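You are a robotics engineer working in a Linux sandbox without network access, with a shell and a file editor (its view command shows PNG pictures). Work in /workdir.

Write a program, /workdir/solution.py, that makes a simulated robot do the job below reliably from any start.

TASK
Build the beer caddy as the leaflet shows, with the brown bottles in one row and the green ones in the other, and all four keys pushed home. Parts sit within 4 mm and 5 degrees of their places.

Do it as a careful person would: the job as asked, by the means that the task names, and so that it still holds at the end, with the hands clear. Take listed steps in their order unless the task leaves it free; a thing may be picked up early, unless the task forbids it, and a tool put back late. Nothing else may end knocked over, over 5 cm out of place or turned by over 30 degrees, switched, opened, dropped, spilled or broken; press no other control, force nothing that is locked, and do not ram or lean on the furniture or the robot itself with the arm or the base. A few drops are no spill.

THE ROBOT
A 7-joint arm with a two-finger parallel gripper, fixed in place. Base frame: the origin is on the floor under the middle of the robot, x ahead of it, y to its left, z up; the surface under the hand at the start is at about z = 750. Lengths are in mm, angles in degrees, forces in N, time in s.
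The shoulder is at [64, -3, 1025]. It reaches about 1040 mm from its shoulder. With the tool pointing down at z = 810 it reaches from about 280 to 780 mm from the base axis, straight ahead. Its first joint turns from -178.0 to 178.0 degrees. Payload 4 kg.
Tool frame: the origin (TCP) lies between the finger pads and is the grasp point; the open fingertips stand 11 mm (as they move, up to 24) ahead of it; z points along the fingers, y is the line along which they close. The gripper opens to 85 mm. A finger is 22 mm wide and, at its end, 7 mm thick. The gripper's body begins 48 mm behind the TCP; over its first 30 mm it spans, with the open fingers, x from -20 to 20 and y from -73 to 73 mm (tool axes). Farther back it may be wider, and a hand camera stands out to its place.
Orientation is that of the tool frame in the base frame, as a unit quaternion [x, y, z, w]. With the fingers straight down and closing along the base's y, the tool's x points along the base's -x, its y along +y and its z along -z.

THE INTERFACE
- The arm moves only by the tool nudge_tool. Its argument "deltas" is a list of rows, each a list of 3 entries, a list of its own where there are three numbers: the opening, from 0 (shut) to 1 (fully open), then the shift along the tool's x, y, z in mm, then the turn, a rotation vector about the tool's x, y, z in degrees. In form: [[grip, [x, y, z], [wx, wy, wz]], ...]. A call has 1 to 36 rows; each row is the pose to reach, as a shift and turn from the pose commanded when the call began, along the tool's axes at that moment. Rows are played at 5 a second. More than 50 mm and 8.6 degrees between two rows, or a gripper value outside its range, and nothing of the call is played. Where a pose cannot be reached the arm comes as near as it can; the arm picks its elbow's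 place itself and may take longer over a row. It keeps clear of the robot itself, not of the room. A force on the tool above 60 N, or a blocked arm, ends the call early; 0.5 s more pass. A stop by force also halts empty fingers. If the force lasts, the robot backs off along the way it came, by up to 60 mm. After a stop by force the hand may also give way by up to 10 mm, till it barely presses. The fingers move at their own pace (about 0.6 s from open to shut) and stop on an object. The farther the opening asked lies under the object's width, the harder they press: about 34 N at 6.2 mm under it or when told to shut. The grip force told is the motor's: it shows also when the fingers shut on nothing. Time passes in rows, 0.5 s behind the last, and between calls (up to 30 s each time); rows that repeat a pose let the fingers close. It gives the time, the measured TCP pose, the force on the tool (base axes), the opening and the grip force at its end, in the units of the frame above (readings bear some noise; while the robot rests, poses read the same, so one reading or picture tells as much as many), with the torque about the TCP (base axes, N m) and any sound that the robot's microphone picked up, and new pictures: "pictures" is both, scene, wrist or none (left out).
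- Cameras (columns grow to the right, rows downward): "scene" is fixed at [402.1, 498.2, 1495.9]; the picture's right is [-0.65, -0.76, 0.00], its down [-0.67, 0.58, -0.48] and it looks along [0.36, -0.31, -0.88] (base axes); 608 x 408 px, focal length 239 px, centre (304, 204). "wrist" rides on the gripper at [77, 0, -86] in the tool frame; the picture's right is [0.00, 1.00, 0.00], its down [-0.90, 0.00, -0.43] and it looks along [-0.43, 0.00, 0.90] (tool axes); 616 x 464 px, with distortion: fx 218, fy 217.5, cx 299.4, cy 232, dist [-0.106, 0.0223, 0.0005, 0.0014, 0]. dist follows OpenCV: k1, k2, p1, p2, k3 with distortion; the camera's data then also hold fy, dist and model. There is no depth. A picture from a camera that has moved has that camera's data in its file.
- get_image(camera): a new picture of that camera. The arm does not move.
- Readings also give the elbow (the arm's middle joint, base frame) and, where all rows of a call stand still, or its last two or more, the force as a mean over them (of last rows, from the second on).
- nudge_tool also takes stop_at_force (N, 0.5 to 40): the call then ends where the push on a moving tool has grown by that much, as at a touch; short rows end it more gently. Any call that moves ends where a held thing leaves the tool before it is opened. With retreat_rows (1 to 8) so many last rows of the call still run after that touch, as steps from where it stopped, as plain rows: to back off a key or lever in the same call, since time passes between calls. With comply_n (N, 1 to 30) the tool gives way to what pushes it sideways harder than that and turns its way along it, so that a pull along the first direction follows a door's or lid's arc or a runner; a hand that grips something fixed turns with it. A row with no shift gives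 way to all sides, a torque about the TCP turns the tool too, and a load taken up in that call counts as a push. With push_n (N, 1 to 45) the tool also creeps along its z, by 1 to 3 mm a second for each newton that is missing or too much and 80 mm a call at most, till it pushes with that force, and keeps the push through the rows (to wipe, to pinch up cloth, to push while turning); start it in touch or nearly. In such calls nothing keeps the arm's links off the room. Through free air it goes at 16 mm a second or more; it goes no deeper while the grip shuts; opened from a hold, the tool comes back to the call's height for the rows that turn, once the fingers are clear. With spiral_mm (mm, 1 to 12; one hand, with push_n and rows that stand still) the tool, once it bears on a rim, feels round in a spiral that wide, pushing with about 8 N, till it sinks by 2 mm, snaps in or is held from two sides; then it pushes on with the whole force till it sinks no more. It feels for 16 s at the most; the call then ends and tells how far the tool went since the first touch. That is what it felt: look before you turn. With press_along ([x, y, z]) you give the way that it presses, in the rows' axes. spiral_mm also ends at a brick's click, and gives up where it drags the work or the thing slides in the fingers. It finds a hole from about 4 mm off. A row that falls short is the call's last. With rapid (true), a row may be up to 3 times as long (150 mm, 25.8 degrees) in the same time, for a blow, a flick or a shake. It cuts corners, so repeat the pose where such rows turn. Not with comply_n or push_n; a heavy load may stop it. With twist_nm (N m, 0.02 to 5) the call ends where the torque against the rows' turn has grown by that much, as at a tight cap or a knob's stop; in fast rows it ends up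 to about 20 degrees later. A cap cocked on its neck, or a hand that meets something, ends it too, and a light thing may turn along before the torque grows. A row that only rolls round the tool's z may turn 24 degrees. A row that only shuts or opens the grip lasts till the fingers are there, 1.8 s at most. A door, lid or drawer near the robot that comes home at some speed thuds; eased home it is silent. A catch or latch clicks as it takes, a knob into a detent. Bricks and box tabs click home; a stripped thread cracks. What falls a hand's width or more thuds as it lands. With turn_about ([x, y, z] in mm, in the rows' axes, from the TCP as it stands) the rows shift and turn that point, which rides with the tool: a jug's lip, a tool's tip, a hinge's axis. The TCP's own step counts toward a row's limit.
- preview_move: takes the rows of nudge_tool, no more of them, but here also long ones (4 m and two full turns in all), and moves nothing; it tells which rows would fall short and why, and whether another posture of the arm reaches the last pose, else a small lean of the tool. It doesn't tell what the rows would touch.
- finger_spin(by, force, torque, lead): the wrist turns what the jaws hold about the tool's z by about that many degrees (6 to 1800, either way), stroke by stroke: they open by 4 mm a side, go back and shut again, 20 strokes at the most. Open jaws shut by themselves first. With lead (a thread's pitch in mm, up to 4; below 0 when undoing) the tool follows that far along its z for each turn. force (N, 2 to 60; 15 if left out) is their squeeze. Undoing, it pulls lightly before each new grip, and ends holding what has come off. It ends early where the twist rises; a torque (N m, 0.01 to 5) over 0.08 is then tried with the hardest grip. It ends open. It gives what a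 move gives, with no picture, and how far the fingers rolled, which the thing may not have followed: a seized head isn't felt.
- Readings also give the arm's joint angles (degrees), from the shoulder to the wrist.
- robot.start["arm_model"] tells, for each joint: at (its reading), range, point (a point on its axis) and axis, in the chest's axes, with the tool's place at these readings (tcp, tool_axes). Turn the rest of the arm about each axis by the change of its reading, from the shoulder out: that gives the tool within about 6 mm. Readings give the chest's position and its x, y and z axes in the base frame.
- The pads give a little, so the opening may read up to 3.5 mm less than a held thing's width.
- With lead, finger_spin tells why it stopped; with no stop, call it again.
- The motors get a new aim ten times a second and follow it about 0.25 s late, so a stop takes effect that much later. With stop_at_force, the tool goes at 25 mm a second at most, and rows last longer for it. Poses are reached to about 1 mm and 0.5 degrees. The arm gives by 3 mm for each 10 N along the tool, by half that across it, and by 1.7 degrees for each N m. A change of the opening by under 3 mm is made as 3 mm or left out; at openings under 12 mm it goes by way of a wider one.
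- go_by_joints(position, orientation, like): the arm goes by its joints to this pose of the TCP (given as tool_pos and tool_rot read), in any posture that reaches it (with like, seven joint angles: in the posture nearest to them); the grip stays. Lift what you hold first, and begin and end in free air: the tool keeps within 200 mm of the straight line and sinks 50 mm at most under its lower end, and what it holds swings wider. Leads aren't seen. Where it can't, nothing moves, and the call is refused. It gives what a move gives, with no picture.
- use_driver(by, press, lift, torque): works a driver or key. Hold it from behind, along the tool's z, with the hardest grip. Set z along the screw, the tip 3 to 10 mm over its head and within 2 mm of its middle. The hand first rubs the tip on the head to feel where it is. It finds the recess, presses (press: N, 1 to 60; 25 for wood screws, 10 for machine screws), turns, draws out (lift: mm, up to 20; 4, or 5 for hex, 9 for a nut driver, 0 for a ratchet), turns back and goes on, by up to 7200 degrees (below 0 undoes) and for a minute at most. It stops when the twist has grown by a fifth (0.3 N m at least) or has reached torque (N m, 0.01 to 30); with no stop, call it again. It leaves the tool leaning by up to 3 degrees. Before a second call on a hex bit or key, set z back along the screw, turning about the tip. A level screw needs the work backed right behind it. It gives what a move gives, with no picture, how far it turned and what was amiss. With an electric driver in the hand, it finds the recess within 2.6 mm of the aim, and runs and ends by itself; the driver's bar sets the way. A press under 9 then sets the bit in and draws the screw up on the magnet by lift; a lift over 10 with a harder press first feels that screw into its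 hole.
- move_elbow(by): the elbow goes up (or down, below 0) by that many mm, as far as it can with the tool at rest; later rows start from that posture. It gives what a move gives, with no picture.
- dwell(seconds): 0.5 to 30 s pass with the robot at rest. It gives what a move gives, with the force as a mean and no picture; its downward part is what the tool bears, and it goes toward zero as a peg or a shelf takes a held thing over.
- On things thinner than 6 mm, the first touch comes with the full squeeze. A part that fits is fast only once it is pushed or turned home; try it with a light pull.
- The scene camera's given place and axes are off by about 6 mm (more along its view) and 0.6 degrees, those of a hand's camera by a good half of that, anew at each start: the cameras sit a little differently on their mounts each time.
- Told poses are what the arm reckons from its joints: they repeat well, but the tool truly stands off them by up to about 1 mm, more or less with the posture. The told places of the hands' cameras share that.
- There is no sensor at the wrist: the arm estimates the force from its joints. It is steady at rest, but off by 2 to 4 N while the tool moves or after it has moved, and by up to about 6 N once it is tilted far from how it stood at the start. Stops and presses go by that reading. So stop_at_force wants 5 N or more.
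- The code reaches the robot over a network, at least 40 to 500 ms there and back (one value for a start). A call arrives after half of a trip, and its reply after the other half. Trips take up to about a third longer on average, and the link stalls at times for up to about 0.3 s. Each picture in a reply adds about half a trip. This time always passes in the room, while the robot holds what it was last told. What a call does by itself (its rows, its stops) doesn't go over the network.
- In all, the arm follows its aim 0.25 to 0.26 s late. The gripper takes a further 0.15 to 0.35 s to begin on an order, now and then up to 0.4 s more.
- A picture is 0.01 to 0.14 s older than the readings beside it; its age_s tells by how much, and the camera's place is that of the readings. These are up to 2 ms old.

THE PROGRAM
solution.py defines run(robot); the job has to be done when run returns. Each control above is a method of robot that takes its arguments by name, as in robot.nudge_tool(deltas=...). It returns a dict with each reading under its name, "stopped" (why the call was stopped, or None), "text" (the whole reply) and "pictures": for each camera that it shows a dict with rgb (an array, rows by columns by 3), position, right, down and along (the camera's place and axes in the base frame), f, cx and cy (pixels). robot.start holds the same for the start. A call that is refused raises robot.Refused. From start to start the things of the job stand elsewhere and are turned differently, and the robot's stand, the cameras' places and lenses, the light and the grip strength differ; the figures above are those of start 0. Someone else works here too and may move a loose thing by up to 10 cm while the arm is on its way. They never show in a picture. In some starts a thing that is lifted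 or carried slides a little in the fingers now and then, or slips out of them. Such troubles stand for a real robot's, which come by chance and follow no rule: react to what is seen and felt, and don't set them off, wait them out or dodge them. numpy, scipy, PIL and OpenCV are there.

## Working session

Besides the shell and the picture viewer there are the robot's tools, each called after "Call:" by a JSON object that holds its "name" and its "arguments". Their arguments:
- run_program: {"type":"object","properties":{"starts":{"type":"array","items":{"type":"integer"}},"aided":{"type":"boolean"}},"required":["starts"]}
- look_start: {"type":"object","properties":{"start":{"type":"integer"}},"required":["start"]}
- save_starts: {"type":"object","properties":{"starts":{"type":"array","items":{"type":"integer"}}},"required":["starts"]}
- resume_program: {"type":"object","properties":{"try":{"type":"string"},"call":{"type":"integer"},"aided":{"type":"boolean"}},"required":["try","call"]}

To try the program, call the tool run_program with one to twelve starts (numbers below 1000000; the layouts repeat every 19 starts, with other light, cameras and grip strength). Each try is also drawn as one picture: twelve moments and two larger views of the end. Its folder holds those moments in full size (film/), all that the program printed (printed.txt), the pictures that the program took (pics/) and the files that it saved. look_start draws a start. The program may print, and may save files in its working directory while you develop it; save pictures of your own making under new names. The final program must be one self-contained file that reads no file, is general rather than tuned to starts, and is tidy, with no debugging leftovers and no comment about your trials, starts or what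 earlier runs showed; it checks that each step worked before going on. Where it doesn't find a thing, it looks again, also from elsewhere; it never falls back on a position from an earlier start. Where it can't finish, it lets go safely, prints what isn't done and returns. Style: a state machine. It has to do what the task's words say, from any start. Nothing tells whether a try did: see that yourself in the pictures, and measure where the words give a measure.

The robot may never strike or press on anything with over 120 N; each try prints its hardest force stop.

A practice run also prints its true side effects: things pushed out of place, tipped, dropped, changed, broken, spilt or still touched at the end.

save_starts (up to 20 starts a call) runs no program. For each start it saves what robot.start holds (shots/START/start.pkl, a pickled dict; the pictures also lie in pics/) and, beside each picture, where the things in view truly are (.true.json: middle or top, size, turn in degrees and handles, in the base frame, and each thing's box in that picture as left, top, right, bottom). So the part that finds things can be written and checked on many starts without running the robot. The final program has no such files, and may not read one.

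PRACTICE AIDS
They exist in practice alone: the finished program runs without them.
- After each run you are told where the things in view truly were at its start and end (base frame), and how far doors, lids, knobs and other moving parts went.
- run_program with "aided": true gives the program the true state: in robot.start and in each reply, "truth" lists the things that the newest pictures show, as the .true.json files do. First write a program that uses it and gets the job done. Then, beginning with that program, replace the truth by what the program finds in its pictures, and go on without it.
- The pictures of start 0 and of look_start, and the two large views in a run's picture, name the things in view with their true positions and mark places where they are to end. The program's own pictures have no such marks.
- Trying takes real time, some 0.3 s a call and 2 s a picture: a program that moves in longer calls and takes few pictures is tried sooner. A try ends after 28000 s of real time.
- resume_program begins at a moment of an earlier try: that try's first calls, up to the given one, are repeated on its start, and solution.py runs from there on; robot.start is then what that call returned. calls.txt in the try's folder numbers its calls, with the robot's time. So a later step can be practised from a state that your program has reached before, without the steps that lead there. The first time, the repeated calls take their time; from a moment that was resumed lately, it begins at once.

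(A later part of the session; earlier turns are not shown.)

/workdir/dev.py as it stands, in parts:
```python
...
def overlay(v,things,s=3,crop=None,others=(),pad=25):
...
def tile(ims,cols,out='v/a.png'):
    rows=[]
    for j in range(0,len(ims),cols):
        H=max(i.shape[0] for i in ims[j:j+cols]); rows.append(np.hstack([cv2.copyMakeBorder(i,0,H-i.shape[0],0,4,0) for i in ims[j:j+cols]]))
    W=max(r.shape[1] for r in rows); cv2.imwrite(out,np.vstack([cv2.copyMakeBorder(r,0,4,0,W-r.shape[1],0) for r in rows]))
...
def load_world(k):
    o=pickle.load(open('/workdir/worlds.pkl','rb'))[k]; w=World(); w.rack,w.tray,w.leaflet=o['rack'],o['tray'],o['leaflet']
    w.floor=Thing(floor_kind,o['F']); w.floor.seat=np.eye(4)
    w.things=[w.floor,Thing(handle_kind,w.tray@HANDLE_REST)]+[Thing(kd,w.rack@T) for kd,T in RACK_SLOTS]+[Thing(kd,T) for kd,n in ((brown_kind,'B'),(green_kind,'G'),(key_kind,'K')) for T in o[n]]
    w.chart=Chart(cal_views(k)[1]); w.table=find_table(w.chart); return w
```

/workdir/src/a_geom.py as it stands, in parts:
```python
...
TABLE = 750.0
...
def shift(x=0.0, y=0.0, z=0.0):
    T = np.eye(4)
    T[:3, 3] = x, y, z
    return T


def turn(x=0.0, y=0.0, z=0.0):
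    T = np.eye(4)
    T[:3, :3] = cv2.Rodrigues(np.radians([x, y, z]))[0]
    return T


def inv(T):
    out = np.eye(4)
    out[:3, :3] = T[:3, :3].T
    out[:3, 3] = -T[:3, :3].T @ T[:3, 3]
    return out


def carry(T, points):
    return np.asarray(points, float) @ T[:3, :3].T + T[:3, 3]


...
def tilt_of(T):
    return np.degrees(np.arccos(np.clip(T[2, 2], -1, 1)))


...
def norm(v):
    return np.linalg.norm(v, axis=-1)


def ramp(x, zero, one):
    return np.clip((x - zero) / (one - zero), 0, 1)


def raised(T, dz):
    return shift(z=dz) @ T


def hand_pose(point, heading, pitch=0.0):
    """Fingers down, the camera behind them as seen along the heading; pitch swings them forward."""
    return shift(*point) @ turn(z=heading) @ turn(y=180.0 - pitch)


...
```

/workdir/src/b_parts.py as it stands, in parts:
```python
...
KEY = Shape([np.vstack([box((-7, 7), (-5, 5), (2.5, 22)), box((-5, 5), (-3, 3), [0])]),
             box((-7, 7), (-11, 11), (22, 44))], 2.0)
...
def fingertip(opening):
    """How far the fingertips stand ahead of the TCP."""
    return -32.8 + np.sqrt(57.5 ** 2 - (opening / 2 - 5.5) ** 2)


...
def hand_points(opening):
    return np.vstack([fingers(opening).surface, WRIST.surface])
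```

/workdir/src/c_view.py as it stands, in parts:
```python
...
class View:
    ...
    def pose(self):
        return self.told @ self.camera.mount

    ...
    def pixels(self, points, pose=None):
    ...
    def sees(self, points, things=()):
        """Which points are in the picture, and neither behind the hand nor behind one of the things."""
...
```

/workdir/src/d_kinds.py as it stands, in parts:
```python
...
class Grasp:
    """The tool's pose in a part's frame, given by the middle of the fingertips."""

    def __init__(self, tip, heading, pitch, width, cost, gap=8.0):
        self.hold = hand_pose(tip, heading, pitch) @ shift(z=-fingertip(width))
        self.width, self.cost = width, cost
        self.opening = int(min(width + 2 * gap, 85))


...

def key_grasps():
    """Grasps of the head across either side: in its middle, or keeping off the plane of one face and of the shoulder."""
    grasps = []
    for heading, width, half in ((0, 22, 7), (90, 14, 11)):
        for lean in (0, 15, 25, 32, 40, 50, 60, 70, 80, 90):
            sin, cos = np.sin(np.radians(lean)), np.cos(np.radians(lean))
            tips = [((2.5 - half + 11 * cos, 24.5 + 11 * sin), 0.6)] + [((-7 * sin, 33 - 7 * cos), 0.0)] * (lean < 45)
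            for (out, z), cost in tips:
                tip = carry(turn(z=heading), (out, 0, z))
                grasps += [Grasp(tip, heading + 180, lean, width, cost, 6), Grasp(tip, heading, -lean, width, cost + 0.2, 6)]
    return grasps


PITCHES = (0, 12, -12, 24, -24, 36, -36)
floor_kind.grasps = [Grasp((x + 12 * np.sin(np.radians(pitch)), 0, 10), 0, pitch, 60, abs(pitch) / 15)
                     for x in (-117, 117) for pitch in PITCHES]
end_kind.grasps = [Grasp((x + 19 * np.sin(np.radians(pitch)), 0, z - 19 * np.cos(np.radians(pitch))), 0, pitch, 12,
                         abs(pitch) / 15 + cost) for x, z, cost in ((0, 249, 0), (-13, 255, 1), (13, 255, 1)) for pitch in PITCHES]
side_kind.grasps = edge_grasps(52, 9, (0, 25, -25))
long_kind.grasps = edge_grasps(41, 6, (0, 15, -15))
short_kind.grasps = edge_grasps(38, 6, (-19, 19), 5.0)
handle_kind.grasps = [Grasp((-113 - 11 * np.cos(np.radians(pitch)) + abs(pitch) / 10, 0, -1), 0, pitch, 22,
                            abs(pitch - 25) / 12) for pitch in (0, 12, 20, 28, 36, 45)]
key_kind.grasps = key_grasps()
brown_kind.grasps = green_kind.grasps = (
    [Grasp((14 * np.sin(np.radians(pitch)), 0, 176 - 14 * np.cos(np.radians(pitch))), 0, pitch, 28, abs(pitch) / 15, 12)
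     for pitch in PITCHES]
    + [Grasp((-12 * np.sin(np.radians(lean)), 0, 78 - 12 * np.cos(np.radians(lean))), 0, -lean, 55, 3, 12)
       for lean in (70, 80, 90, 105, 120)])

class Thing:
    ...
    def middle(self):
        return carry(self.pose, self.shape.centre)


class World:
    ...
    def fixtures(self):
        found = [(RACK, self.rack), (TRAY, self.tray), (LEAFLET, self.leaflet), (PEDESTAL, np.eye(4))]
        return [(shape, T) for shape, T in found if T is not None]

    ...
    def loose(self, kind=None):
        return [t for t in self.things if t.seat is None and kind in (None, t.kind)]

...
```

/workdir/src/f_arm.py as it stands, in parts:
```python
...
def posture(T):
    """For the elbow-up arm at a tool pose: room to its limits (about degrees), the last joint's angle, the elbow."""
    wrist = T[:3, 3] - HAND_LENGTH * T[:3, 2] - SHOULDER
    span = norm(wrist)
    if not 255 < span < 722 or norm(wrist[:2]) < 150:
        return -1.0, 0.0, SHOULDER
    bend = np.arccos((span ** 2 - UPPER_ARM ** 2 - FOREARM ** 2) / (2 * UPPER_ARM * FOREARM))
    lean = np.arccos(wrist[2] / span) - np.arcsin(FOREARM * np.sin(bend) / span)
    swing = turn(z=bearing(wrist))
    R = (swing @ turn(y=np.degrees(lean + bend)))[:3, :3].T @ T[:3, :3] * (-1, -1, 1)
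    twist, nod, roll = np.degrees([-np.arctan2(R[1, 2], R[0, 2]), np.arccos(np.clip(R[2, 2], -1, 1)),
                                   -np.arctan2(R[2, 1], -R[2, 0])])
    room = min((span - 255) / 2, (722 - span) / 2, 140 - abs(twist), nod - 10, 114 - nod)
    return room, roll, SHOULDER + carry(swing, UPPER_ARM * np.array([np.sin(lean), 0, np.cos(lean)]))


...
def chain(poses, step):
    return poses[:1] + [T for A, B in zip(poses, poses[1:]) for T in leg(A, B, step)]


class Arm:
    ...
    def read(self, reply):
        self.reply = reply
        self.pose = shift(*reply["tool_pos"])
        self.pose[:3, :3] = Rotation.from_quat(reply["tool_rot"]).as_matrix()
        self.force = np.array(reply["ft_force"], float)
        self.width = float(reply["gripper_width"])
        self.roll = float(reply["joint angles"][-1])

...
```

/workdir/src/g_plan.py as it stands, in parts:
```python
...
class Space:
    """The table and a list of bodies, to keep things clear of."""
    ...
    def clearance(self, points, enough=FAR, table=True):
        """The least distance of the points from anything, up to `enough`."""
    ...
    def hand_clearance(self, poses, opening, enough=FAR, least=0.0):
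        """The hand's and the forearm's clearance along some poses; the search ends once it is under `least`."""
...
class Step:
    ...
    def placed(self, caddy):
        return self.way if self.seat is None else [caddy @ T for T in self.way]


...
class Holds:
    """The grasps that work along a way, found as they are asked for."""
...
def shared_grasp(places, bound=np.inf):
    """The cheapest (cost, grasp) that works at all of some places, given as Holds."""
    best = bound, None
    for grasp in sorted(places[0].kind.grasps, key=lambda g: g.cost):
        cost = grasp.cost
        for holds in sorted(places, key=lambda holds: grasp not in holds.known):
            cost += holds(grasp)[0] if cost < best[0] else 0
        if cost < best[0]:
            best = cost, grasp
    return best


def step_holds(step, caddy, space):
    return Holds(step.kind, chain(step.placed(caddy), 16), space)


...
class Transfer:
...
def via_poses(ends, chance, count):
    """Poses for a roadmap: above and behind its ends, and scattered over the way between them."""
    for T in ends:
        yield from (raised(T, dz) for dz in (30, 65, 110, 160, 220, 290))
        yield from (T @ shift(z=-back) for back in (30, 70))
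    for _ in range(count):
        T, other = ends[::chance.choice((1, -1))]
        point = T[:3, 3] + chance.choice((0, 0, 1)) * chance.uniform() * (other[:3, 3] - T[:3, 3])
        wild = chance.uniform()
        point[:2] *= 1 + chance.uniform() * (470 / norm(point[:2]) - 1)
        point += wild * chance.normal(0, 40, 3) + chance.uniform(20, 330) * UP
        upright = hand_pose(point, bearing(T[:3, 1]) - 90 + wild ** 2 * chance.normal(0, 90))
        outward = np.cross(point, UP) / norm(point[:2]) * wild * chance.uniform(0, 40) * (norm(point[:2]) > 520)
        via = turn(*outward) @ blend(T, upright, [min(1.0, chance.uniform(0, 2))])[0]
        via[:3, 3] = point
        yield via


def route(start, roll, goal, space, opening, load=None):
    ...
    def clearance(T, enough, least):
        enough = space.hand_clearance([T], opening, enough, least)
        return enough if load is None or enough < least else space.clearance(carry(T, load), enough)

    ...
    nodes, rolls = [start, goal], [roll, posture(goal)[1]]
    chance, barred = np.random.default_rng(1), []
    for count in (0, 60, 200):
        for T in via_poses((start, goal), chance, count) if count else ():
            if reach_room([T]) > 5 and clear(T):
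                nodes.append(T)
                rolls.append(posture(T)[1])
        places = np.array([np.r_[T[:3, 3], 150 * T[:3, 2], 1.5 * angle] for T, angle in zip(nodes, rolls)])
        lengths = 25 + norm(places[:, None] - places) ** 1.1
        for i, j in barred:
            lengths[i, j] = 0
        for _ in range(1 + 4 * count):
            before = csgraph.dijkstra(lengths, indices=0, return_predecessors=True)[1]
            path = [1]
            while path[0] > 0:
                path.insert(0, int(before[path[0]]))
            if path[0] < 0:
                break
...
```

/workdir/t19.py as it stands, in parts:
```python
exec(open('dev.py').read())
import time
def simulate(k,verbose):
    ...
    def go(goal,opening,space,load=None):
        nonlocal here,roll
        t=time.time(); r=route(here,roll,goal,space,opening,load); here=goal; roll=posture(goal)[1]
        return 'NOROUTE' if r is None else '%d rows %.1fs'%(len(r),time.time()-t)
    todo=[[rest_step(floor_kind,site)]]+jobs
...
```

```bash
cd /workdir && cat v/o1.txt v/o2.txt
```

```text
== 0 site (470, 99, 90) 9s
   2 set down the key tilt 0 g 32 lean 0 0 plan 10.2s 26 rows 1.1s | 37 rows 1.9s -> 0 [ 380. -475.]
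   2 floor key tilt 0 g 8 lean 25 25 plan 0.7s 13 rows 0.0s | NOROUTE -> 0 [115.   0.]
   3 set down the key tilt 0 g 32 lean 0 0 plan 8.0s 9 rows 0.0s | 39 rows 2.8s -> 0 [ 380. -475.]
   5 side tilt 0 g 0 lean 0 0 plan 0.0s NOROUTE | 19 rows 0.8s -> 0 [  0. -68.]
   6 long divider tilt 0 g 7 lean 0 0 plan 0.1s NOROUTE | 19 rows 0.3s -> 0 [0. 0.]
   8 short divider tilt 0 g 0 lean 0 2 plan 0.0s NOROUTE | NOROUTE -> 2 [-34.   0.]
   15 handle tilt 0 g 0 lean 0 0 plan 0.1s 34 rows 1.2s | NOROUTE -> 0 [0. 0.]
== 1 site (420, 10, 90) 7s
   3 set down the key tilt 0 g 6 lean 15 15 plan 4.7s 15 rows 0.2s | 28 rows 0.3s -> 0 [330. 575.]
   3 floor key tilt 0 g 8 lean 25 25 plan 0.3s 3 rows 0.0s | NOROUTE -> 0 [-115.    0.]
   5 side tilt 0 g 0 lean 0 0 plan 0.0s NOROUTE | 22 rows 1.2s -> 0 [  0. -68.]
   6 long divider tilt 0 g 7 lean 0 0 plan 0.0s NOROUTE | 21 rows 0.3s -> 0 [0. 0.]
   8 short divider tilt 0 g 0 lean 0 2 plan 0.0s NOROUTE | NOROUTE -> 2 [-34.   0.]
   9 brown bottle tilt 0 g 0 lean 0 0 plan 0.3s 27 rows 0.8s | NOROUTE -> 0 [66. 33.]
   10 brown bottle tilt 0 g 0 lean 0 0 plan 0.2s 14 rows 0.2s | 37 rows 5.5s -> 0 [-66.  33.]
   17 set down the key tilt 90 g 25 lean 19 70 plan 2.3s 19 rows 0.1s | 24 rows 0.2s -> 0 [580. 125.]
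== 2 site (445, -50, 90) 9s
   2 set down the key tilt 0 g 2 lean 0 0 plan 5.4s 19 rows 0.1s | 32 rows 1.3s -> 0 [330. 550.]
   3 set down the key tilt 0 g 2 lean 0 0 plan 4.5s 26 rows 0.1s | NOROUTE -> 0 [330. 550.]
   3 floor key tilt 0 g 8 lean 25 25 plan 0.4s 24 rows 0.0s | NOROUTE -> 0 [-115.    0.]
   8 short divider tilt 0 g 0 lean 0 2 plan 0.0s 28 rows 1.0s | NOROUTE -> 2 [-34.   0.]
   10 brown bottle tilt 0 g 0 lean 0 0 plan 0.1s 12 rows 0.2s | NOROUTE -> 0 [-66.  33.]
   11 set down the brown bottle tilt 90 g 10 lean 17 14 plan 1.0s 21 rows 0.4s | 18 rows 0.2s -> 90 [626. 120.]
   11 brown bottle tilt 90 g 5 lean 53 36 plan 0.1s 29 rows 0.3s | 18 rows 0.3s -> 0 [ 0. 33.]
   17 set down the key tilt 90 g 42 lean 58 32 plan 1.2s 20 rows 0.3s | 45 rows 0.6s -> 0 [330. 550.]
== 3 site (545, 17, 80) 5s
   clear key [483.37 160.9  757.  ]
   -1 set down the key tilt 90 g 28 lean 0 0 plan 0.5s 18 rows 0.0s | 29 rows 0.8s -> 90 [ 495. -516.]
   5 side tilt 0 g 0 lean 0 0 plan 0.0s 24 rows 5.4s | 21 rows 0.9s -> 0 [  0. -68.]
   8 short divider tilt 0 g 0 lean 0 2 plan 0.1s NOROUTE | NOROUTE -> 2 [-34.   0.]
   15 handle tilt 0 g 0 lean 0 0 plan 0.1s 32 rows 1.0s | NOROUTE -> 0 [0. 0.]
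   16 set down the key tilt 90 g 28 lean 0 0 plan 3.7s 18 rows 0.1s | 13 rows 0.0s -> 90 [ 414. -465.]
   16 set down the key tilt 90 g 20 lean 40 50 plan 2.1s 6 rows 0.0s | 14 rows 0.0s -> 0 [ 430. -450.]
   17 handle key NO PLAN 0s [(90, array([659., 200., 769.]))]
== 4 site (445, -90, 90) 8s
   3 set down the key tilt 0 g 36 lean 15 15 plan 2.8s 11 rows 0.0s | 27 rows 0.8s -> 0 [555. 500.]
   3 floor key tilt 0 g 8 lean 25 25 plan 0.4s 45 rows 0.8s | NOROUTE -> 0 [-115.    0.]
   8 short divider tilt 0 g 0 lean 0 2 plan 0.1s 28 rows 1.1s | NOROUTE -> 2 [-34.   0.]
   9 brown bottle tilt 0 g 0 lean 0 0 plan 0.2s 34 rows 0.3s | NOROUTE -> 0 [66. 33.]
   10 brown bottle tilt 0 g 0 lean 0 0 plan 0.2s 29 rows 0.3s | NOROUTE -> 0 [-66.  33.]
   11 brown bottle tilt 0 g 0 lean 0 0 plan 0.1s 29 rows 0.2s | 34 rows 7.1s -> 0 [ 0. 33.]
   12 green bottle tilt 0 g 0 lean 0 0 plan 0.7s 33 rows 0.3s | 32 rows 5.5s -> 0 [ 66. -33.]
   13 green bottle tilt 0 g 0 lean 0 0 plan 0.4s 14 rows 0.2s | NOROUTE -> 0 [-66. -33.]
== 5 site (470, -49, 90) 9s
   8 short divider tilt 0 g 0 lean 0 2 plan 0.0s 28 rows 0.9s | NOROUTE -> 2 [-34.   0.]
   9 brown bottle tilt 0 g 0 lean 0 0 plan 0.3s 29 rows 0.5s | NOROUTE -> 0 [66. 33.]
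   17 set down the key tilt 90 g 58 lean 0 0 plan 3.7s 18 rows 0.1s | 19 rows 0.0s -> 90 [311. 561.]
   17 set down the key tilt 90 g 50 lean 40 50 plan 3.2s 6 rows 0.0s | 14 rows 0.0s -> 0 [330. 550.]
== 6 site (470, -101, 90) 9s
   3 floor key tilt 1 g 8 lean 25 25 plan 0.4s 14 rows 0.2s | NOROUTE -> 0 [-115.    0.]
   7 short divider tilt 0 g 0 lean 0 2 plan 0.1s NOROUTE | NOROUTE -> 2 [34.  0.]
   9 brown bottle tilt 0 g 0 lean 0 0 plan 0.5s 28 rows 0.5s | NOROUTE -> 0 [66. 33.]
   10 brown bottle tilt 0 g 0 lean 0 0 plan 0.3s 27 rows 0.2s | NOROUTE -> 0 [-66.  33.]
   17 set down the key tilt 0 g 36 lean 15 15 plan 1.3s 11 rows 0.1s | 14 rows 0.1s -> 0 [330. 500.]
== 7 site (495, -42, 90) 6s
   clear brown bottle [450.58 157.22 853.5 ]
   -1 set down the brown bottle tilt 0 g 0 lean 0 0 plan 0.2s 10 rows 0.0s | NOROUTE -> 0 [430. 500.]
   2 set down the key tilt 0 g 30 lean 0 0 plan 2.4s 40 rows 0.6s | 32 rows 1.1s -> 0 [680.  25.]
   3 set down the key tilt 90 g 28 lean 0 0 plan 1.5s 11 rows 0.1s | NOROUTE -> 90 [679.  47.]
   3 floor key tilt 90 g 21 lean 40 49 plan 0.1s 29 rows 0.2s | 39 rows 1.4s -> 0 [-115.    0.]
   6 long divider tilt 0 g 7 lean 0 0 plan 0.0s NOROUTE | 23 rows 0.4s -> 0 [0. 0.]
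   8 short divider tilt 0 g 0 lean 0 2 plan 0.0s 27 rows 0.9s | NOROUTE -> 2 [-34.   0.]
   9 brown bottle tilt 0 g 0 lean 0 0 plan 0.6s 29 rows 0.5s | NOROUTE -> 0 [66. 33.]
   16 handle key NO PLAN 0s [(90, array([606., 132., 761.]))]
   17 handle key NO PLAN 0s []
== 8 site (495, -40, 90) 5s
== 10 site (520, -96, 90) 8s
   clear green bottle [286.74 -37.63 787.39]
   -1 set down the green bottle tilt 82 g 6 lean 46 36 plan 0.5s 12 rows 0.1s | 20 rows 0.4s -> 0 [330. 450.]
   3 set down the key tilt 0 g 2 lean 0 0 plan 4.9s 13 rows 0.1s | 11 rows 0.0s -> 0 [680. 150.]
   3 floor key tilt 0 g 8 lean 25 25 plan 0.6s 5 rows 0.0s | NOROUTE -> 0 [-115.    0.]
   7 short divider tilt 0 g 7 lean 0 2 plan 0.1s 28 rows 0.9s | NOROUTE -> 2 [34.  0.]
== 11 site (445, -93, 90) 7s
   2 floor key tilt 90 g 17 lean 50 40 plan 0.5s 56 rows 0.6s | 38 rows 0.7s -> 0 [115.   0.]
   3 set down the key tilt 0 g 2 lean 0 0 plan 4.1s 28 rows 0.7s | NOROUTE -> 0 [330. 500.]
   3 floor key tilt 0 g 8 lean 25 25 plan 0.5s 5 rows 0.0s | NOROUTE -> 0 [-115.    0.]
   8 short divider tilt 0 g 0 lean 0 2 plan 0.0s 28 rows 0.8s | NOROUTE -> 2 [-34.   0.]
   9 brown bottle tilt 0 g 0 lean 0 0 plan 0.3s 28 rows 0.5s | NOROUTE -> 0 [66. 33.]
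   10 brown bottle tilt 0 g 0 lean 0 0 plan 0.3s 31 rows 0.6s | NOROUTE -> 0 [-66.  33.]
   12 green bottle tilt 0 g 0 lean 0 0 plan 0.5s 20 rows 0.2s | NOROUTE -> 0 [ 66. -33.]
== 12 site (520, -48, 90) 8s
   2 set down the key tilt 0 g 32 lean 0 0 plan 5.3s 21 rows 0.4s | NOROUTE -> 0 [380. 550.]
   3 set down the key tilt 0 g 36 lean 15 15 plan 3.9s 34 rows 0.4s | 24 rows 0.8s -> 0 [455. 550.]
   3 floor key tilt 0 g 8 lean 25 25 plan 0.4s NOROUTE | NOROUTE -> 0 [-115.    0.]
   6 long divider tilt 0 g 7 lean 0 0 plan 0.0s NOROUTE | 21 rows 0.2s -> 0 [0. 0.]
   8 short divider tilt 0 g 0 lean 0 2 plan 0.0s 25 rows 0.8s | NOROUTE -> 2 [-34.   0.]
   17 set down the key tilt 90 g 28 lean 0 0 plan 0.9s 19 rows 0.1s | 19 rows 0.1s -> 90 [477. 552.]
   17 handle key tilt 90 g 12 lean 58 32 plan 0.1s 9 rows 0.0s | 34 rows 0.4s -> 0 [-115.    0.]
== 13 site (445, 93, 90) 7s
   3 set down the key tilt 0 g 36 lean 15 15 plan 3.1s 17 rows 0.1s | 34 rows 1.0s -> 0 [ 530. -475.]
   5 side tilt 0 g 0 lean 0 0 plan 0.0s NOROUTE | 26 rows 0.9s -> 0 [  0. -68.]
   6 long divider tilt 0 g 7 lean 0 0 plan 0.0s NOROUTE | 21 rows 0.4s -> 0 [0. 0.]
   8 short divider tilt 0 g 0 lean 0 2 plan 0.1s NOROUTE | NOROUTE -> 2 [-34.   0.]
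   15 handle tilt 0 g 0 lean 0 0 plan 0.1s 35 rows 1.3s | NOROUTE -> 0 [0. 0.]
   16 set down the key tilt 0 g 36 lean 15 15 plan 1.8s 25 rows 0.4s | 22 rows 0.8s -> 0 [655. 150.]
   17 handle key tilt 104 g 23 lean 44 59 plan 0.1s 18 rows 0.1s | 25 rows 0.6s -> 0 [-115.    0.]
== 14 site (520, 4, 90) 7s
   3 set down the key tilt 0 g 32 lean 0 0 plan 2.2s 7 rows 0.0s | 22 rows 0.8s -> 0 [680.  75.]
   6 long divider tilt 0 g 7 lean 0 0 plan 0.0s NOROUTE | 22 rows 0.3s -> 0 [0. 0.]
   8 short divider tilt 0 g 0 lean 0 2 plan 0.0s NOROUTE | NOROUTE -> 2 [-34.   0.]
   16 set down the key tilt 90 g 57 lean 10 80 plan 2.9s 24 rows 0.3s | 26 rows 0.1s -> 0 [455. 575.]
   17 set down the key tilt 90 g 29 lean 0 0 plan 0.9s 13 rows 0.1s | 26 rows 0.2s -> 90 [402. 579.]
   17 handle key tilt 90 g 16 lean 50 40 plan 0.1s 27 rows 0.2s | 30 rows 0.4s -> 0 [-115.    0.]
== 15 site (445, 57, 90) 11s
   5 side tilt 0 g 0 lean 0 0 plan 0.0s NOROUTE | 21 rows 0.9s -> 0 [  0. -68.]
   6 long divider tilt 0 g 7 lean 0 0 plan 0.0s NOROUTE | 21 rows 0.3s -> 0 [0. 0.]
   8 short divider tilt 0 g 0 lean 0 2 plan 0.0s NOROUTE | NOROUTE -> 2 [-34.   0.]
   9 brown bottle tilt 0 g 0 lean 0 0 plan 0.5s 40 rows 1.4s | NOROUTE -> 0 [66. 33.]
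   10 brown bottle tilt 0 g 0 lean 0 0 plan 0.3s 13 rows 0.1s | 33 rows 6.2s -> 0 [-66.  33.]
   12 green bottle tilt 0 g 0 lean 0 0 plan 1.0s 23 rows 0.2s | 38 rows 6.5s -> 0 [ 66. -33.]
   17 handle key NO PLAN 0s [(90, array([314., 205., 757.]))]
== 16 site (495, -31, 90) 4s
   7 short divider tilt 0 g 0 lean 0 2 plan 0.1s 29 rows 1.0s | NOROUTE -> 2 [34.  0.]
   16 set down the key tilt 0 g 2 lean 0 0 plan 2.3s NOROUTE | 26 rows 1.2s -> 0 [705.  25.]
   17 set down the key tilt 90 g 28 lean 0 0 plan 0.9s 12 rows 0.1s | 11 rows 0.0s -> 90 [452. 553.]
   17 handle key tilt 90 g 12 lean 58 32 plan 0.1s 9 rows 0.0s | 33 rows 0.3s -> 0 [-115.    0.]
== 17 site (470, -97, 90) 9s
   3 set down the key tilt 0 g 2 lean 0 0 plan 2.8s 14 rows 0.1s | 33 rows 1.3s -> 0 [380. 500.]
   3 floor key tilt 0 g 8 lean 25 25 plan 0.4s 5 rows 0.0s | NOROUTE -> 0 [-115.    0.]
   7 short divider tilt 0 g 0 lean 0 2 plan 0.1s 26 rows 1.0s | NOROUTE -> 2 [34.  0.]
   9 brown bottle tilt 0 g 0 lean 0 0 plan 0.5s 28 rows 0.5s | NOROUTE -> 0 [66. 33.]
   10 brown bottle tilt 0 g 0 lean 0 0 plan 0.3s 31 rows 0.4s | NOROUTE -> 0 [-66.  33.]
   12 green bottle tilt 0 g 0 lean 0 0 plan 0.3s 18 rows 0.1s | 32 rows 5.3s -> 0 [ 66. -33.]
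== 18 site (495, 48, 90) 5s
   clear key [592.14 197.54 757.  ]
   -1 set down the key tilt 90 g 28 lean 0 0 plan 0.5s 20 rows 0.0s | 37 rows 0.8s -> 90 [ 413. -539.]
   clear key [516.23 195.74 761.  ]
   -1 set down the key tilt 90 g 58 lean 0 0 plan 2.1s 38 rows 0.3s | 42 rows 0.4s -> 90 [ 408. -450.]
   3 floor key tilt 90 g 21 lean 40 49 plan 0.1s 32 rows 1.2s | 22 rows 0.2s -> 0 [-115.    0.]
   5 side tilt 0 g 0 lean 0 0 plan 0.0s NOROUTE | 21 rows 1.0s -> 0 [  0. -68.]
   8 short divider tilt 0 g 0 lean 0 2 plan 0.0s 28 rows 0.9s | NOROUTE -> 2 [-34.   0.]
   12 green bottle tilt 0 g 1 lean 11 11 plan 0.3s 25 rows 0.2s | 42 rows 5.7s -> 0 [ 66. -33.]
   17 set down the key tilt 90 g 55 lean 19 70 plan 1.5s 24 rows 0.1s | 13 rows 0.0s -> 0 [ 580. -500.]
```

```bash
cd /workdir && kill -- -$(cat /tmp/bash_jobs.1000/2f40067e6e49/pid); sed -e "s/return 'NOROUTE' if r is None/if r is None: pickle.dump((A,R,goal,[(n,T) for sh,T in space.bodies for n in [[k for k,v in globals().items() if v is sh][0]]],opening,load),open('v\/fail%d.pkl'%len(FA),'wb')); FA.append(1)\n        return 'NOROUTE' if r is None/" -e "s/t=time.time(); r=route/A,R=here,roll; t=time.time(); r=route/" -e "s/^import time/import time; FA=[]/" t19.py > t21.py; timeout 300 python3 t21.py 0 15; cat > t22.py <<'E'
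exec(open('dev.py').read())
for n in sys.argv[1:]:
    A,R,B,bodies,op,load=pickle.load(open('v/fail%s.pkl'%n,'rb')); sp=Space([(globals()[n],inv(T)) for n,T in bodies])
    print('case',n,A[:3,3],B[:3,3],'roll',R,posture(B)[:2],op)
    for T in (A,B):
        print([(round(sp.hand_clearance([raised(T,dz)],op,30,-99)),None if load is None else round(sp.clearance(carry(raised(T,dz),load))),round(posture(raised(T,dz))[0])) for dz in (0,15,30,65,110,160,220,290)])
E
python3 t22.py 0 1 2 3 4 5
```

```text
== 15 site (445, 57, 90) 9s
   5 side tilt 0 g 0 lean 0 0 plan 0.0s NOROUTE | 21 rows 0.9s -> 0 [  0. -68.]
   6 long divider tilt 0 g 7 lean 0 0 plan 0.1s NOROUTE | 21 rows 0.3s -> 0 [0. 0.]
   8 short divider tilt 0 g 0 lean 0 2 plan 0.0s NOROUTE | NOROUTE -> 2 [-34.   0.]
   9 brown bottle tilt 0 g 0 lean 0 0 plan 0.4s 40 rows 0.9s | NOROUTE -> 0 [66. 33.]
   12 green bottle tilt 0 g 0 lean 0 0 plan 0.6s 23 rows 0.1s | 38 rows 5.4s -> 0 [ 66. -33.]
   17 handle key NO PLAN 0s [(90, array([314., 205., 757.]))]
case 0 [377.5   57.06 911.69] [ 479.02 -290.45  884.69] roll -100.18878424286815 (np.float64(46.87380241145168), np.float64(34.78796264976965)) 25
[(24, None, 37), (27, None, 40), (30, None, 43), (30, None, 50), (30, None, 45), (30, None, 36), (30, None, 25), (30, None, 12)]
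[(24, None, 47), (30, None, 49), (30, None, 51), (30, None, 47), (30, None, 40), (30, None, 32), (30, None, 21), (30, None, 6)]
case 1 [512.5   57.06 911.69] [ 463.93 -202.47  873.65] roll -97.1874195920365 (np.float64(39.38194266756407), np.float64(26.68155973708945)) 22
[(23, None, 46), (27, None, 48), (30, None, 51), (30, None, 47), (30, None, 40), (30, None, 31), (30, None, 20), (30, None, 6)]
[(27, None, 39), (30, None, 42), (30, None, 44), (30, None, 50), (30, None, 47), (30, None, 38), (30, None, 28), (30, None, 14)]
case 2 [464.    86.3  898.58] [ 417.88 -158.51  870.65] roll -8.286166775972612 (np.float64(33.58519976855216), np.float64(23.94917557271475)) 16
[(5, None, 40), (5, None, 42), (5, None, 45), (12, None, 51), (30, None, 45), (30, None, 36), (30, None, 26), (30, None, 13)]
[(28, None, 34), (30, None, 36), (30, None, 39), (30, None, 45), (30, None, 51), (30, None, 42), (30, None, 31), (30, None, 18)]
case 3 [ 417.88 -158.51  865.65] [ 464.     47.4  1027.65] roll 23.94917557271475 (np.float64(41.5541137199407), np.float64(-6.692167830503874)) 6
[(30, 23, 33), (30, 30, 35), (30, 30, 38), (30, 30, 44), (30, 30, 52), (30, 30, 43), (30, 30, 32), (30, 30, 19)]
[(30, 30, 42), (30, 30, 39), (30, 30, 36), (30, 30, 30), (30, 30, 22), (30, 30, 12), (30, 30, 0), (30, 30, -1)]
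case 4 [375.16 394.66 989.07] [ 402.1    89.86 1176.07] roll 128.60923120957213 (np.float64(16.34069310486015), np.float64(-104.71799538695682)) 28
[(30, 26, 41), (30, 30, 39), (30, 30, 36), (30, 30, 30), (30, 30, 22), (30, 30, 13), (30, 30, -2), (30, 30, -1)]
[(30, 30, 16), (30, 30, 14), (30, 30, 11), (30, 30, 4), (30, 30, -6), (30, 30, -20), (30, 30, -1), (30, 30, -1)]Traceback (most recent call last):
  File "/workdir/t22.py", line 3, in <module>
    A,R,B,bodies,op,load=pickle.load(open('v/fail%s.pkl'%n,'rb')); sp=Space([(globals()[n],inv(T)) for n,T in bodies])
                                     ~~~~^^^^^^^^^^^^^^^^^^^^^^^
FileNotFoundError: [Errno 2] No such file or directory: 'v/fail5.pkl'
```

```bash
cd /workdir && python3 - <<'E'
s=open('src/g_plan.py').read()
s=s.replace("""        lengths = 25 + norm(places[:, None] - places) ** 1.1
""","""        lowest = np.array([carry(T, hand_points(opening) if load is None else load)[:, 2].min() for T in nodes])
        risk = 6 * ramp(np.minimum(lowest[:, None], lowest), TABLE + 295, TABLE + 50)
        lengths = 40 + norm(places[:, None] - places) + risk * norm(places[:, None, :2] - places[:, :2])
""")
s=s.replace("yield from (raised(T, dz) for dz in (30, 65, 110, 160, 220, 290))","yield from (raised(T, dz) for dz in (30, 65, 105, 145, 185, 230, 280))")
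open('src/g_plan.py','w').write(s)
E
sed -i 's/return .NOROUTE. if r is None/return "NOROUTE %.1fs"%(time.time()-t) if r is None/' t19.py
export OMP_NUM_THREADS=1;(timeout 550 python3 t19.py 0 0 1 2 3 4 5 6 7 8 9 > v/o1.txt 2>&1 &  timeout 550 python3 t19.py 0 10 11 12 13 14 15 16 17 18 > v/o2.txt 2>&1; wait); cat v/o1.txt v/o2.txt | grep -E "==|NO|Error|(1[0-9]|[5-9])\.[0-9]s (\||->)"
```

```text
== 0 site (470, 99, 90) 8s
== 1 site (420, 10, 90) 7s
== 2 site (445, -50, 90) 9s
   10 brown bottle tilt 0 g 0 lean 0 0 plan 0.1s 14 rows 0.1s | NOROUTE 6.9s -> 0 [-66.  33.]
== 3 site (545, 17, 80) 5s
   17 handle key NO PLAN 0s [(90, array([659., 200., 769.]))]
== 4 site (445, -90, 90) 8s
   13 green bottle tilt 0 g 0 lean 0 0 plan 0.4s 17 rows 0.1s | NOROUTE 11.9s -> 0 [-66. -33.]
== 5 site (470, -49, 90) 8s
   9 brown bottle tilt 0 g 0 lean 0 0 plan 0.3s 41 rows 0.1s | NOROUTE 4.0s -> 0 [66. 33.]
== 6 site (470, -101, 90) 8s
   9 brown bottle tilt 0 g 0 lean 0 0 plan 0.5s 41 rows 0.1s | NOROUTE 5.7s -> 0 [66. 33.]
   10 brown bottle tilt 0 g 0 lean 0 0 plan 0.3s 28 rows 0.1s | NOROUTE 7.4s -> 0 [-66.  33.]
== 7 site (495, -42, 90) 5s
   9 brown bottle tilt 0 g 0 lean 0 0 plan 0.5s 41 rows 0.1s | NOROUTE 3.9s -> 0 [66. 33.]
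   16 handle key NO PLAN 0s [(90, array([606., 132., 761.]))]
   17 handle key NO PLAN 0s []
== 8 site (495, -40, 90) 4s
   3 floor key NO PLAN 1s [(90, array([282., 128., 757.])), (90, array([565., 158., 769.])), (90, array([599., 130., 757.]))]
   9 brown bottle tilt 0 g 0 lean 0 0 plan 0.5s 43 rows 0.1s | NOROUTE 4.0s -> 0 [66. 33.]
   16 handle key NO PLAN 1s [(90, array([565., 158., 769.])), (90, array([599., 130., 757.]))]
   17 handle key NO PLAN 0s [(90, array([599., 130., 757.]))]
== 9 site (470, 44, 90) 8s
   9 brown bottle tilt 0 g 0 lean 0 0 plan 0.5s 43 rows 0.1s | 45 rows 5.1s -> 0 [66. 33.]
   17 set down the key tilt 0 g 2 lean 0 0 plan 1.2s 16 rows 1.5s | NOROUTE 1.4s -> 0 [ 330. -525.]
== 10 site (520, -96, 90) 8s
== 11 site (445, -93, 90) 7s
   12 green bottle tilt 0 g 0 lean 0 0 plan 0.6s 18 rows 0.1s | NOROUTE 5.2s -> 0 [ 66. -33.]
== 12 site (520, -48, 90) 8s
   3 floor key tilt 0 g 8 lean 25 25 plan 0.4s NOROUTE 8.3s | 56 rows 0.1s -> 0 [-115.    0.]
== 13 site (445, 93, 90) 7s
== 14 site (520, 4, 90) 6s
== 15 site (445, 57, 90) 8s
   17 handle key NO PLAN 0s [(90, array([314., 205., 757.]))]
== 16 site (495, -31, 90) 4s
   16 set down the key tilt 0 g 2 lean 0 0 plan 2.2s NOROUTE 1.4s | 35 rows 1.1s -> 0 [705.  25.]
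== 17 site (470, -97, 90) 8s
   9 brown bottle tilt 0 g 0 lean 0 0 plan 0.5s 41 rows 0.1s | NOROUTE 6.4s -> 0 [66. 33.]
== 18 site (495, 48, 90) 5s
```

```bash
cd /workdir && cat > t20.py <<'E'
exec(open('dev.py').read())
ims=[]
for k,x,y in ((3,659,200),(7,606,132),(8,565,158),(8,599,130),(8,282,128),(15,314,205)):
    w=load_world(k); th=min(w.loose(key_kind),key=lambda t:norm(t.middle[:2]-(x,y)))
    print(k,th.middle.round(),int(tilt_of(th.pose)),th.pose[2,:3])
    sp=Space(w.fixtures()+[(t.shape,t.pose) for t in w.loose(key_kind) if t is not th]); out=[]
    for gi,g in enumerate(key_kind.grasps):
        for spin in key_kind.symmetries:
            T=th.pose@spin@g.hold
            if T[2,2]<-.3 and abs(T[2,1])<.5: out.append((round(sp.hand_clearance([T],g.opening,9,-9),1),gi,round(posture(T)[0]),round(posture(T)[1]),T))
    print('   ',[tuple(map(float,o[:4])) for o in sorted(out,key=lambda o:-o[0])[:8]])
    vs=sorted(w.chart.views,key=lambda v:norm(v.eye-th.middle)+1000*(not v.sees(th.middle[None],w.bodies([th]))[0]))[:2]
    for v in vs:
        c=v.pixels(th.middle); ims.append(overlay(v,[(KEY,th.pose)],s=4,crop=(max(0,c[0]-35),max(0,c[1]-35),c[0]+35,c[1]+35)))
tile(ims,4)
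E
python3 t20.py
```

```text
3 [659. 200. 769.] 90 [0. 1. 0.]
    [(-2.2, 58.0, 38.0, 145.0), (-2.2, 59.0, 38.0, -35.0), (-4.7, 54.0, -1.0, 0.0), (-4.7, 55.0, -1.0, 0.0), (-4.7, 56.0, 14.0, 149.0), (-4.7, 57.0, 14.0, -31.0), (-5.1, 52.0, -1.0, 0.0), (-5.1, 53.0, -1.0, 0.0)]
7 [606. 132. 761.] 90 [0. 1. 0.]
    [(1.2, 50.0, -1.0, 0.0), (1.2, 51.0, -1.0, 0.0), (0.4, 52.0, 11.0, 147.0), (0.4, 53.0, 11.0, -33.0), (-0.1, 54.0, 32.0, 146.0), (-0.1, 55.0, 32.0, -34.0), (-1.5, 46.0, -1.0, 0.0), (-1.5, 47.0, -1.0, 0.0)]
8 [565. 158. 769.] 90 [0. 1. 0.]
    [(-0.1, 58.0, 37.0, 179.0), (-0.1, 59.0, 37.0, -1.0), (-0.8, 56.0, 49.0, 179.0), (-0.8, 57.0, 49.0, -1.0), (-1.3, 54.0, 30.0, 179.0), (-1.3, 55.0, 30.0, -1.0), (-2.3, 52.0, 7.0, 179.0), (-2.3, 53.0, 7.0, -1.0)]
8 [599. 130. 757.] 90 [-1.  0.  0.]
    [(-3.3, 22.0, 5.0, 155.0), (-3.3, 23.0, 5.0, -25.0), (-3.4, 24.0, 28.0, 155.0), (-3.4, 25.0, 28.0, -25.0), (-3.4, 28.0, 40.0, 148.0), (-3.4, 29.0, 40.0, -32.0), (-3.6, 26.0, 48.0, 153.0), (-3.6, 27.0, 48.0, -27.0)]
8 [282. 128. 757.] 90 [-1.  0.  0.]
    [(-38.4, 24.0, -1.0, 0.0), (-38.4, 25.0, -1.0, 0.0), (-68.4, 22.0, -1.0, 0.0), (-68.4, 23.0, -1.0, 0.0), (-102.2, 20.0, -1.0, 0.0), (-102.2, 21.0, -1.0, 0.0), (-105.2, 28.0, -1.0, 0.0), (-105.2, 29.0, -1.0, 0.0)]
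15 [314. 205. 757.] 90 [-1.  0.  0.]
    [(3.4, 26.0, -1.0, 101.0), (3.4, 27.0, -1.0, -79.0), (3.4, 28.0, 8.0, 39.0), (3.4, 29.0, 8.0, -141.0), (-14.3, 13.0, -1.0, 0.0), (-22.9, 15.0, -1.0, 0.0), (-30.9, 9.0, -1.0, 0.0), (-39.4, 11.0, -1.0, 0.0)]
```

View /workdir/v/a.png

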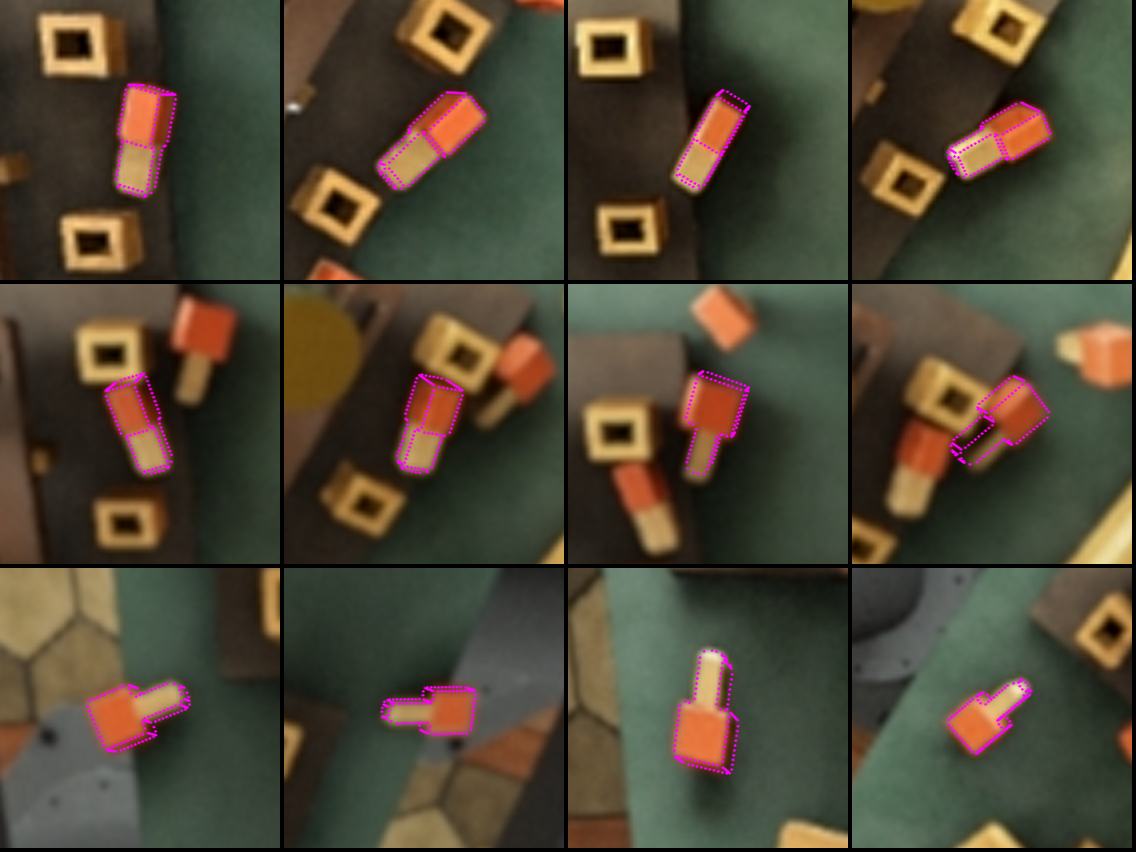

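```bash
cd /workdir && python3 - <<'E'
s=open('src/d_kinds.py').read()
s=s.replace('''    """The tool's pose in a part's frame, given by the middle of the fingertips."""

    def __init__(self, tip, heading, pitch, width, cost, gap=8.0):
        self.hold = hand_pose(tip, heading, pitch) @ shift(z=-fingertip(width))
        self.width, self.cost = width, cost
''','''    """The tool's pose in a part's frame, given by the middle of the fingertips. A rough one serves for stopovers only."""

    def __init__(self, tip, heading, pitch, width, cost, gap=8.0, rough=False):
        self.hold = hand_pose(tip, heading, pitch) @ shift(z=-fingertip(width))
        self.width, self.cost, self.rough = width, cost, rough
''')
a=s.index('def key_grasps'); b=s.index('PITCHES = ')
s=s[:a]+'''def key_grasps():
    """Grasps across either side of the head: in its middle, keeping off the planes of one face and of the shoulder,
    and rough ones for a key that lies in a tight spot."""
    grasps = []

    def add(out, z, lean, cost, gap=6.0, rough=False):
        tip = carry(turn(z=heading), (out, 0, z))
        grasps.append(Grasp(tip, heading + 180, lean, width, cost, gap, rough))
        grasps.append(Grasp(tip, heading, -lean, width, cost + 0.2, gap, rough))

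    for heading, width, half in ((0, 22, 7), (90, 14, 11)):
        for lean in (0, 15, 25, 32, 40, 50, 60, 70, 80, 90):
            sin, cos = np.sin(np.radians(lean)), np.cos(np.radians(lean))
            add(2.5 - half + 11 * cos, 24.5 + 11 * sin, lean, 0.6)
            if lean < 45:
                add(-7 * sin, 33 - 7 * cos, lean, 0.0)
        for lean, z, gap in itertools.product((70, 90, 105, 120), (26, 33, 40), (6, 3.5)):
            for above in (2.5, 9.5 if half == 7 else 12.5):
                out = above - half + 11 * abs(np.cos(np.radians(lean)))
                add(out, z, lean, 2 + abs(z - 33) / 10 + (6 - gap) / 2 + above / 8, gap, True)
    return grasps


'''+s[b:]
s=s.replace("for lean in (70, 80, 90, 105, 120)])","for lean in (60, 75, 90, 105, 120)])")
s=s.replace("0, pitch, 28, abs(pitch) / 15, 12)","0, pitch, 28, abs(pitch) / 15, 12)")
open('src/d_kinds.py','w').write(s)
s=open('src/f_arm.py').read()
s=s.replace("255 < span < 722","242 < span < 722").replace("(span - 255) / 2","(span - 242) / 2")
open('src/f_arm.py','w').write(s)
s=open('src/g_plan.py').read()
s=s.replace("    return Holds(step.kind, chain(step.placed(caddy), 16), space)","""    return Holds(step.kind, chain(step.placed(caddy), 16), space,
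                 [g for g in step.kind.grasps if g.rough and step.seat is not None])""")
s=s.replace("""    best = bound, None
    for grasp in sorted(places[0].kind.grasps, key=lambda g: g.cost):
        cost = grasp.cost
""","""    best = bound, None
    for grasp in sorted(places[0].kind.grasps, key=lambda g: g.cost):
        cost = grasp.cost
        if cost >= best[0]:
            break
""")
open('src/g_plan.py','w').write(s)
E
sed -e "s/return \"NOROUTE/if r is None: pickle.dump((A,R,goal,[(n,T) for sh,T in space.bodies for n in [[k for k,v in globals().items() if v is sh][0]]],opening,load),open('v\/fail%d.pkl'%len(FA),'wb')); FA.append(1)\n        return \"NOROUTE/" -e "s/t=time.time(); r=route/A,R=here,roll; t=time.time(); r=route/" -e "s/^import time/import time; FA=[]/" t19.py > t21.py; timeout 500 python3 t21.py 0 8 2 12 9 16; python3 t22.py 0 1 2 3 4 5
```

```text
== 8 site (495, -40, 90) 5s
   3 set down the key tilt 90 g 88 lean 15 14 plan 6.4s 25 rows 0.1s | 28 rows 0.1s -> 90 [352. 479.]
   3 floor key tilt 90 g 17 lean 50 40 plan 0.1s 29 rows 0.1s | 36 rows 0.1s -> 0 [-115.    0.]
   9 brown bottle tilt 0 g 0 lean 0 0 plan 0.6s 43 rows 0.1s | NOROUTE 3.9s -> 0 [66. 33.]
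   16 set down the key tilt 90 g 159 lean 20 70 plan 3.8s 21 rows 0.1s | 38 rows 0.1s -> 0 [330. 475.]
   17 set down the key tilt 90 g 49 lean 19 70 plan 1.1s 25 rows 0.1s | 44 rows 0.1s -> 0 [330. 550.]
== 2 site (445, -50, 90) 8s
   2 set down the key tilt 0 g 2 lean 0 0 plan 5.2s 23 rows 0.1s | 33 rows 0.1s -> 0 [330. 550.]
   3 set down the key tilt 0 g 2 lean 0 0 plan 5.1s 35 rows 0.1s | 47 rows 0.1s -> 0 [330. 550.]
   10 brown bottle tilt 0 g 0 lean 0 0 plan 0.1s 14 rows 0.1s | NOROUTE 6.7s -> 0 [-66.  33.]
   11 set down the brown bottle tilt 90 g 10 lean 17 14 plan 1.0s 30 rows 0.1s | 32 rows 0.1s -> 90 [626. 120.]
   11 brown bottle tilt 90 g 5 lean 53 36 plan 0.1s 46 rows 0.1s | 24 rows 0.2s -> 0 [ 0. 33.]
   17 set down the key tilt 90 g 138 lean 58 32 plan 3.8s 21 rows 0.1s | 53 rows 0.1s -> 0 [330. 550.]
== 12 site (520, -48, 90) 8s
   2 set down the key tilt 0 g 128 lean 0 0 plan 5.7s 26 rows 0.1s | 30 rows 0.1s -> 0 [380. 550.]
   3 set down the key tilt 0 g 132 lean 15 15 plan 4.4s 43 rows 0.3s | 35 rows 0.1s -> 0 [455. 550.]
   3 floor key tilt 0 g 8 lean 25 25 plan 0.4s NOROUTE 7.9s | 56 rows 0.1s -> 0 [-115.    0.]
   17 set down the key tilt 90 g 88 lean 14 14 plan 2.3s 11 rows 0.1s | 29 rows 0.1s -> 90 [362. 563.]
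   17 handle key tilt 90 g 12 lean 58 32 plan 0.1s 11 rows 0.0s | 47 rows 0.1s -> 0 [-115.    0.]
== 9 site (470, 44, 90) 8s
   16 set down the key tilt 0 g 133 lean 14 14 plan 2.0s 27 rows 0.1s | 45 rows 0.1s -> 0 [ 330. -525.]
   17 set down the key tilt 0 g 2 lean 0 0 plan 1.0s 16 rows 1.2s | NOROUTE 1.3s -> 0 [ 330. -525.]
== 16 site (495, -31, 90) 4s
   16 set down the key tilt 0 g 2 lean 0 0 plan 5.5s NOROUTE 3.2s | 35 rows 2.1s -> 0 [705.  25.]
   17 set down the key tilt 90 g 64 lean 0 0 plan 3.1s 12 rows 0.1s | 11 rows 0.0s -> 90 [452. 553.]
   17 handle key tilt 90 g 12 lean 58 32 plan 0.1s 9 rows 0.0s | 31 rows 0.2s -> 0 [-115.    0.]
case 0 [336.57 295.94 989.07] [ 452.1    -7.29 1176.07] roll -106.93770948865223 (np.float64(15.263540449238675), np.float64(-88.93479371065402)) 28
[(30, 26, 48), (30, 27, 46), (30, 27, 43), (30, 30, 37), (30, 30, 29), (30, 30, 20), (30, 30, 8), (30, 30, -8)]
[(30, 30, 15), (30, 30, 12), (30, 30, 9), (30, 30, 2), (30, 30, -9), (30, 30, -1), (30, 30, -1), (30, 30, -1)]
case 1 [374.15 290.78 989.07] [ 402.1   -83.75 1176.07] roll -132.78771909293962 (np.float64(16.368411755108298), np.float64(118.75689645721927)) 28
[(30, 30, 47), (30, 30, 45), (30, 30, 42), (30, 30, 36), (30, 30, 28), (30, 30, 19), (30, 30, 7), (30, 30, -11)]
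[(30, 30, 16), (30, 30, 14), (30, 30, 11), (30, 30, 4), (30, 30, -6), (30, 30, -20), (30, 30, -1), (30, 30, -1)]
case 2 [456.65 532.56 848.37] [418.24 546.52 846.61] roll -125.60814422538712 (np.float64(38.14503736711946), np.float64(99.94453128360776)) 34
[(17, None, 43), (19, None, 45), (21, None, 47), (27, None, 43), (30, None, 36), (30, None, 26), (30, None, 13), (30, None, -1)]
[(30, None, 38), (30, None, 40), (30, None, 41), (30, None, 46), (30, None, 51), (30, None, 42), (30, None, 29), (30, None, 11)]
case 3 [517.88 237.91 853.44] [ 330.   -525.    845.44] roll 15.567566026241872 (np.float64(51.49179287596515), np.float64(4.936183583974862)) 22
[(21, 21, 43), (15, 30, 45), (15, 30, 47), (15, 30, 51), (30, 30, 44), (30, 30, 36), (30, 30, 26), (30, 30, 13)]
[(30, 30, 51), (30, 30, 51), (30, 30, 49), (30, 30, 44), (30, 30, 37), (30, 30, 29), (30, 30, 18), (30, 30, -1)]
case 4 [ 495.     92.92 1061.54] [535.34 155.78 858.44] roll 77.94250999308382 (np.float64(41.97751386437837), np.float64(101.09116867625718)) 34
[(21, None, 34), (30, None, 31), (30, None, 28), (30, None, 22), (30, None, 13), (30, None, 3), (30, None, -14), (30, None, -1)]
[(24, None, 42), (24, None, 44), (22, None, 46), (6, None, 52), (13, None, 45), (30, None, 37), (30, None, 27), (30, None, 13)]Traceback (most recent call last):
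  File "/workdir/t22.py", line 3, in <module>
    A,R,B,bodies,op,load=pickle.load(open('v/fail%s.pkl'%n,'rb')); sp=Space([(globals()[n],inv(T)) for n,T in bodies])
                                     ~~~~^^^^^^^^^^^^^^^^^^^^^^^
FileNotFoundError: [Errno 2] No such file or directory: 'v/fail5.pkl'
```

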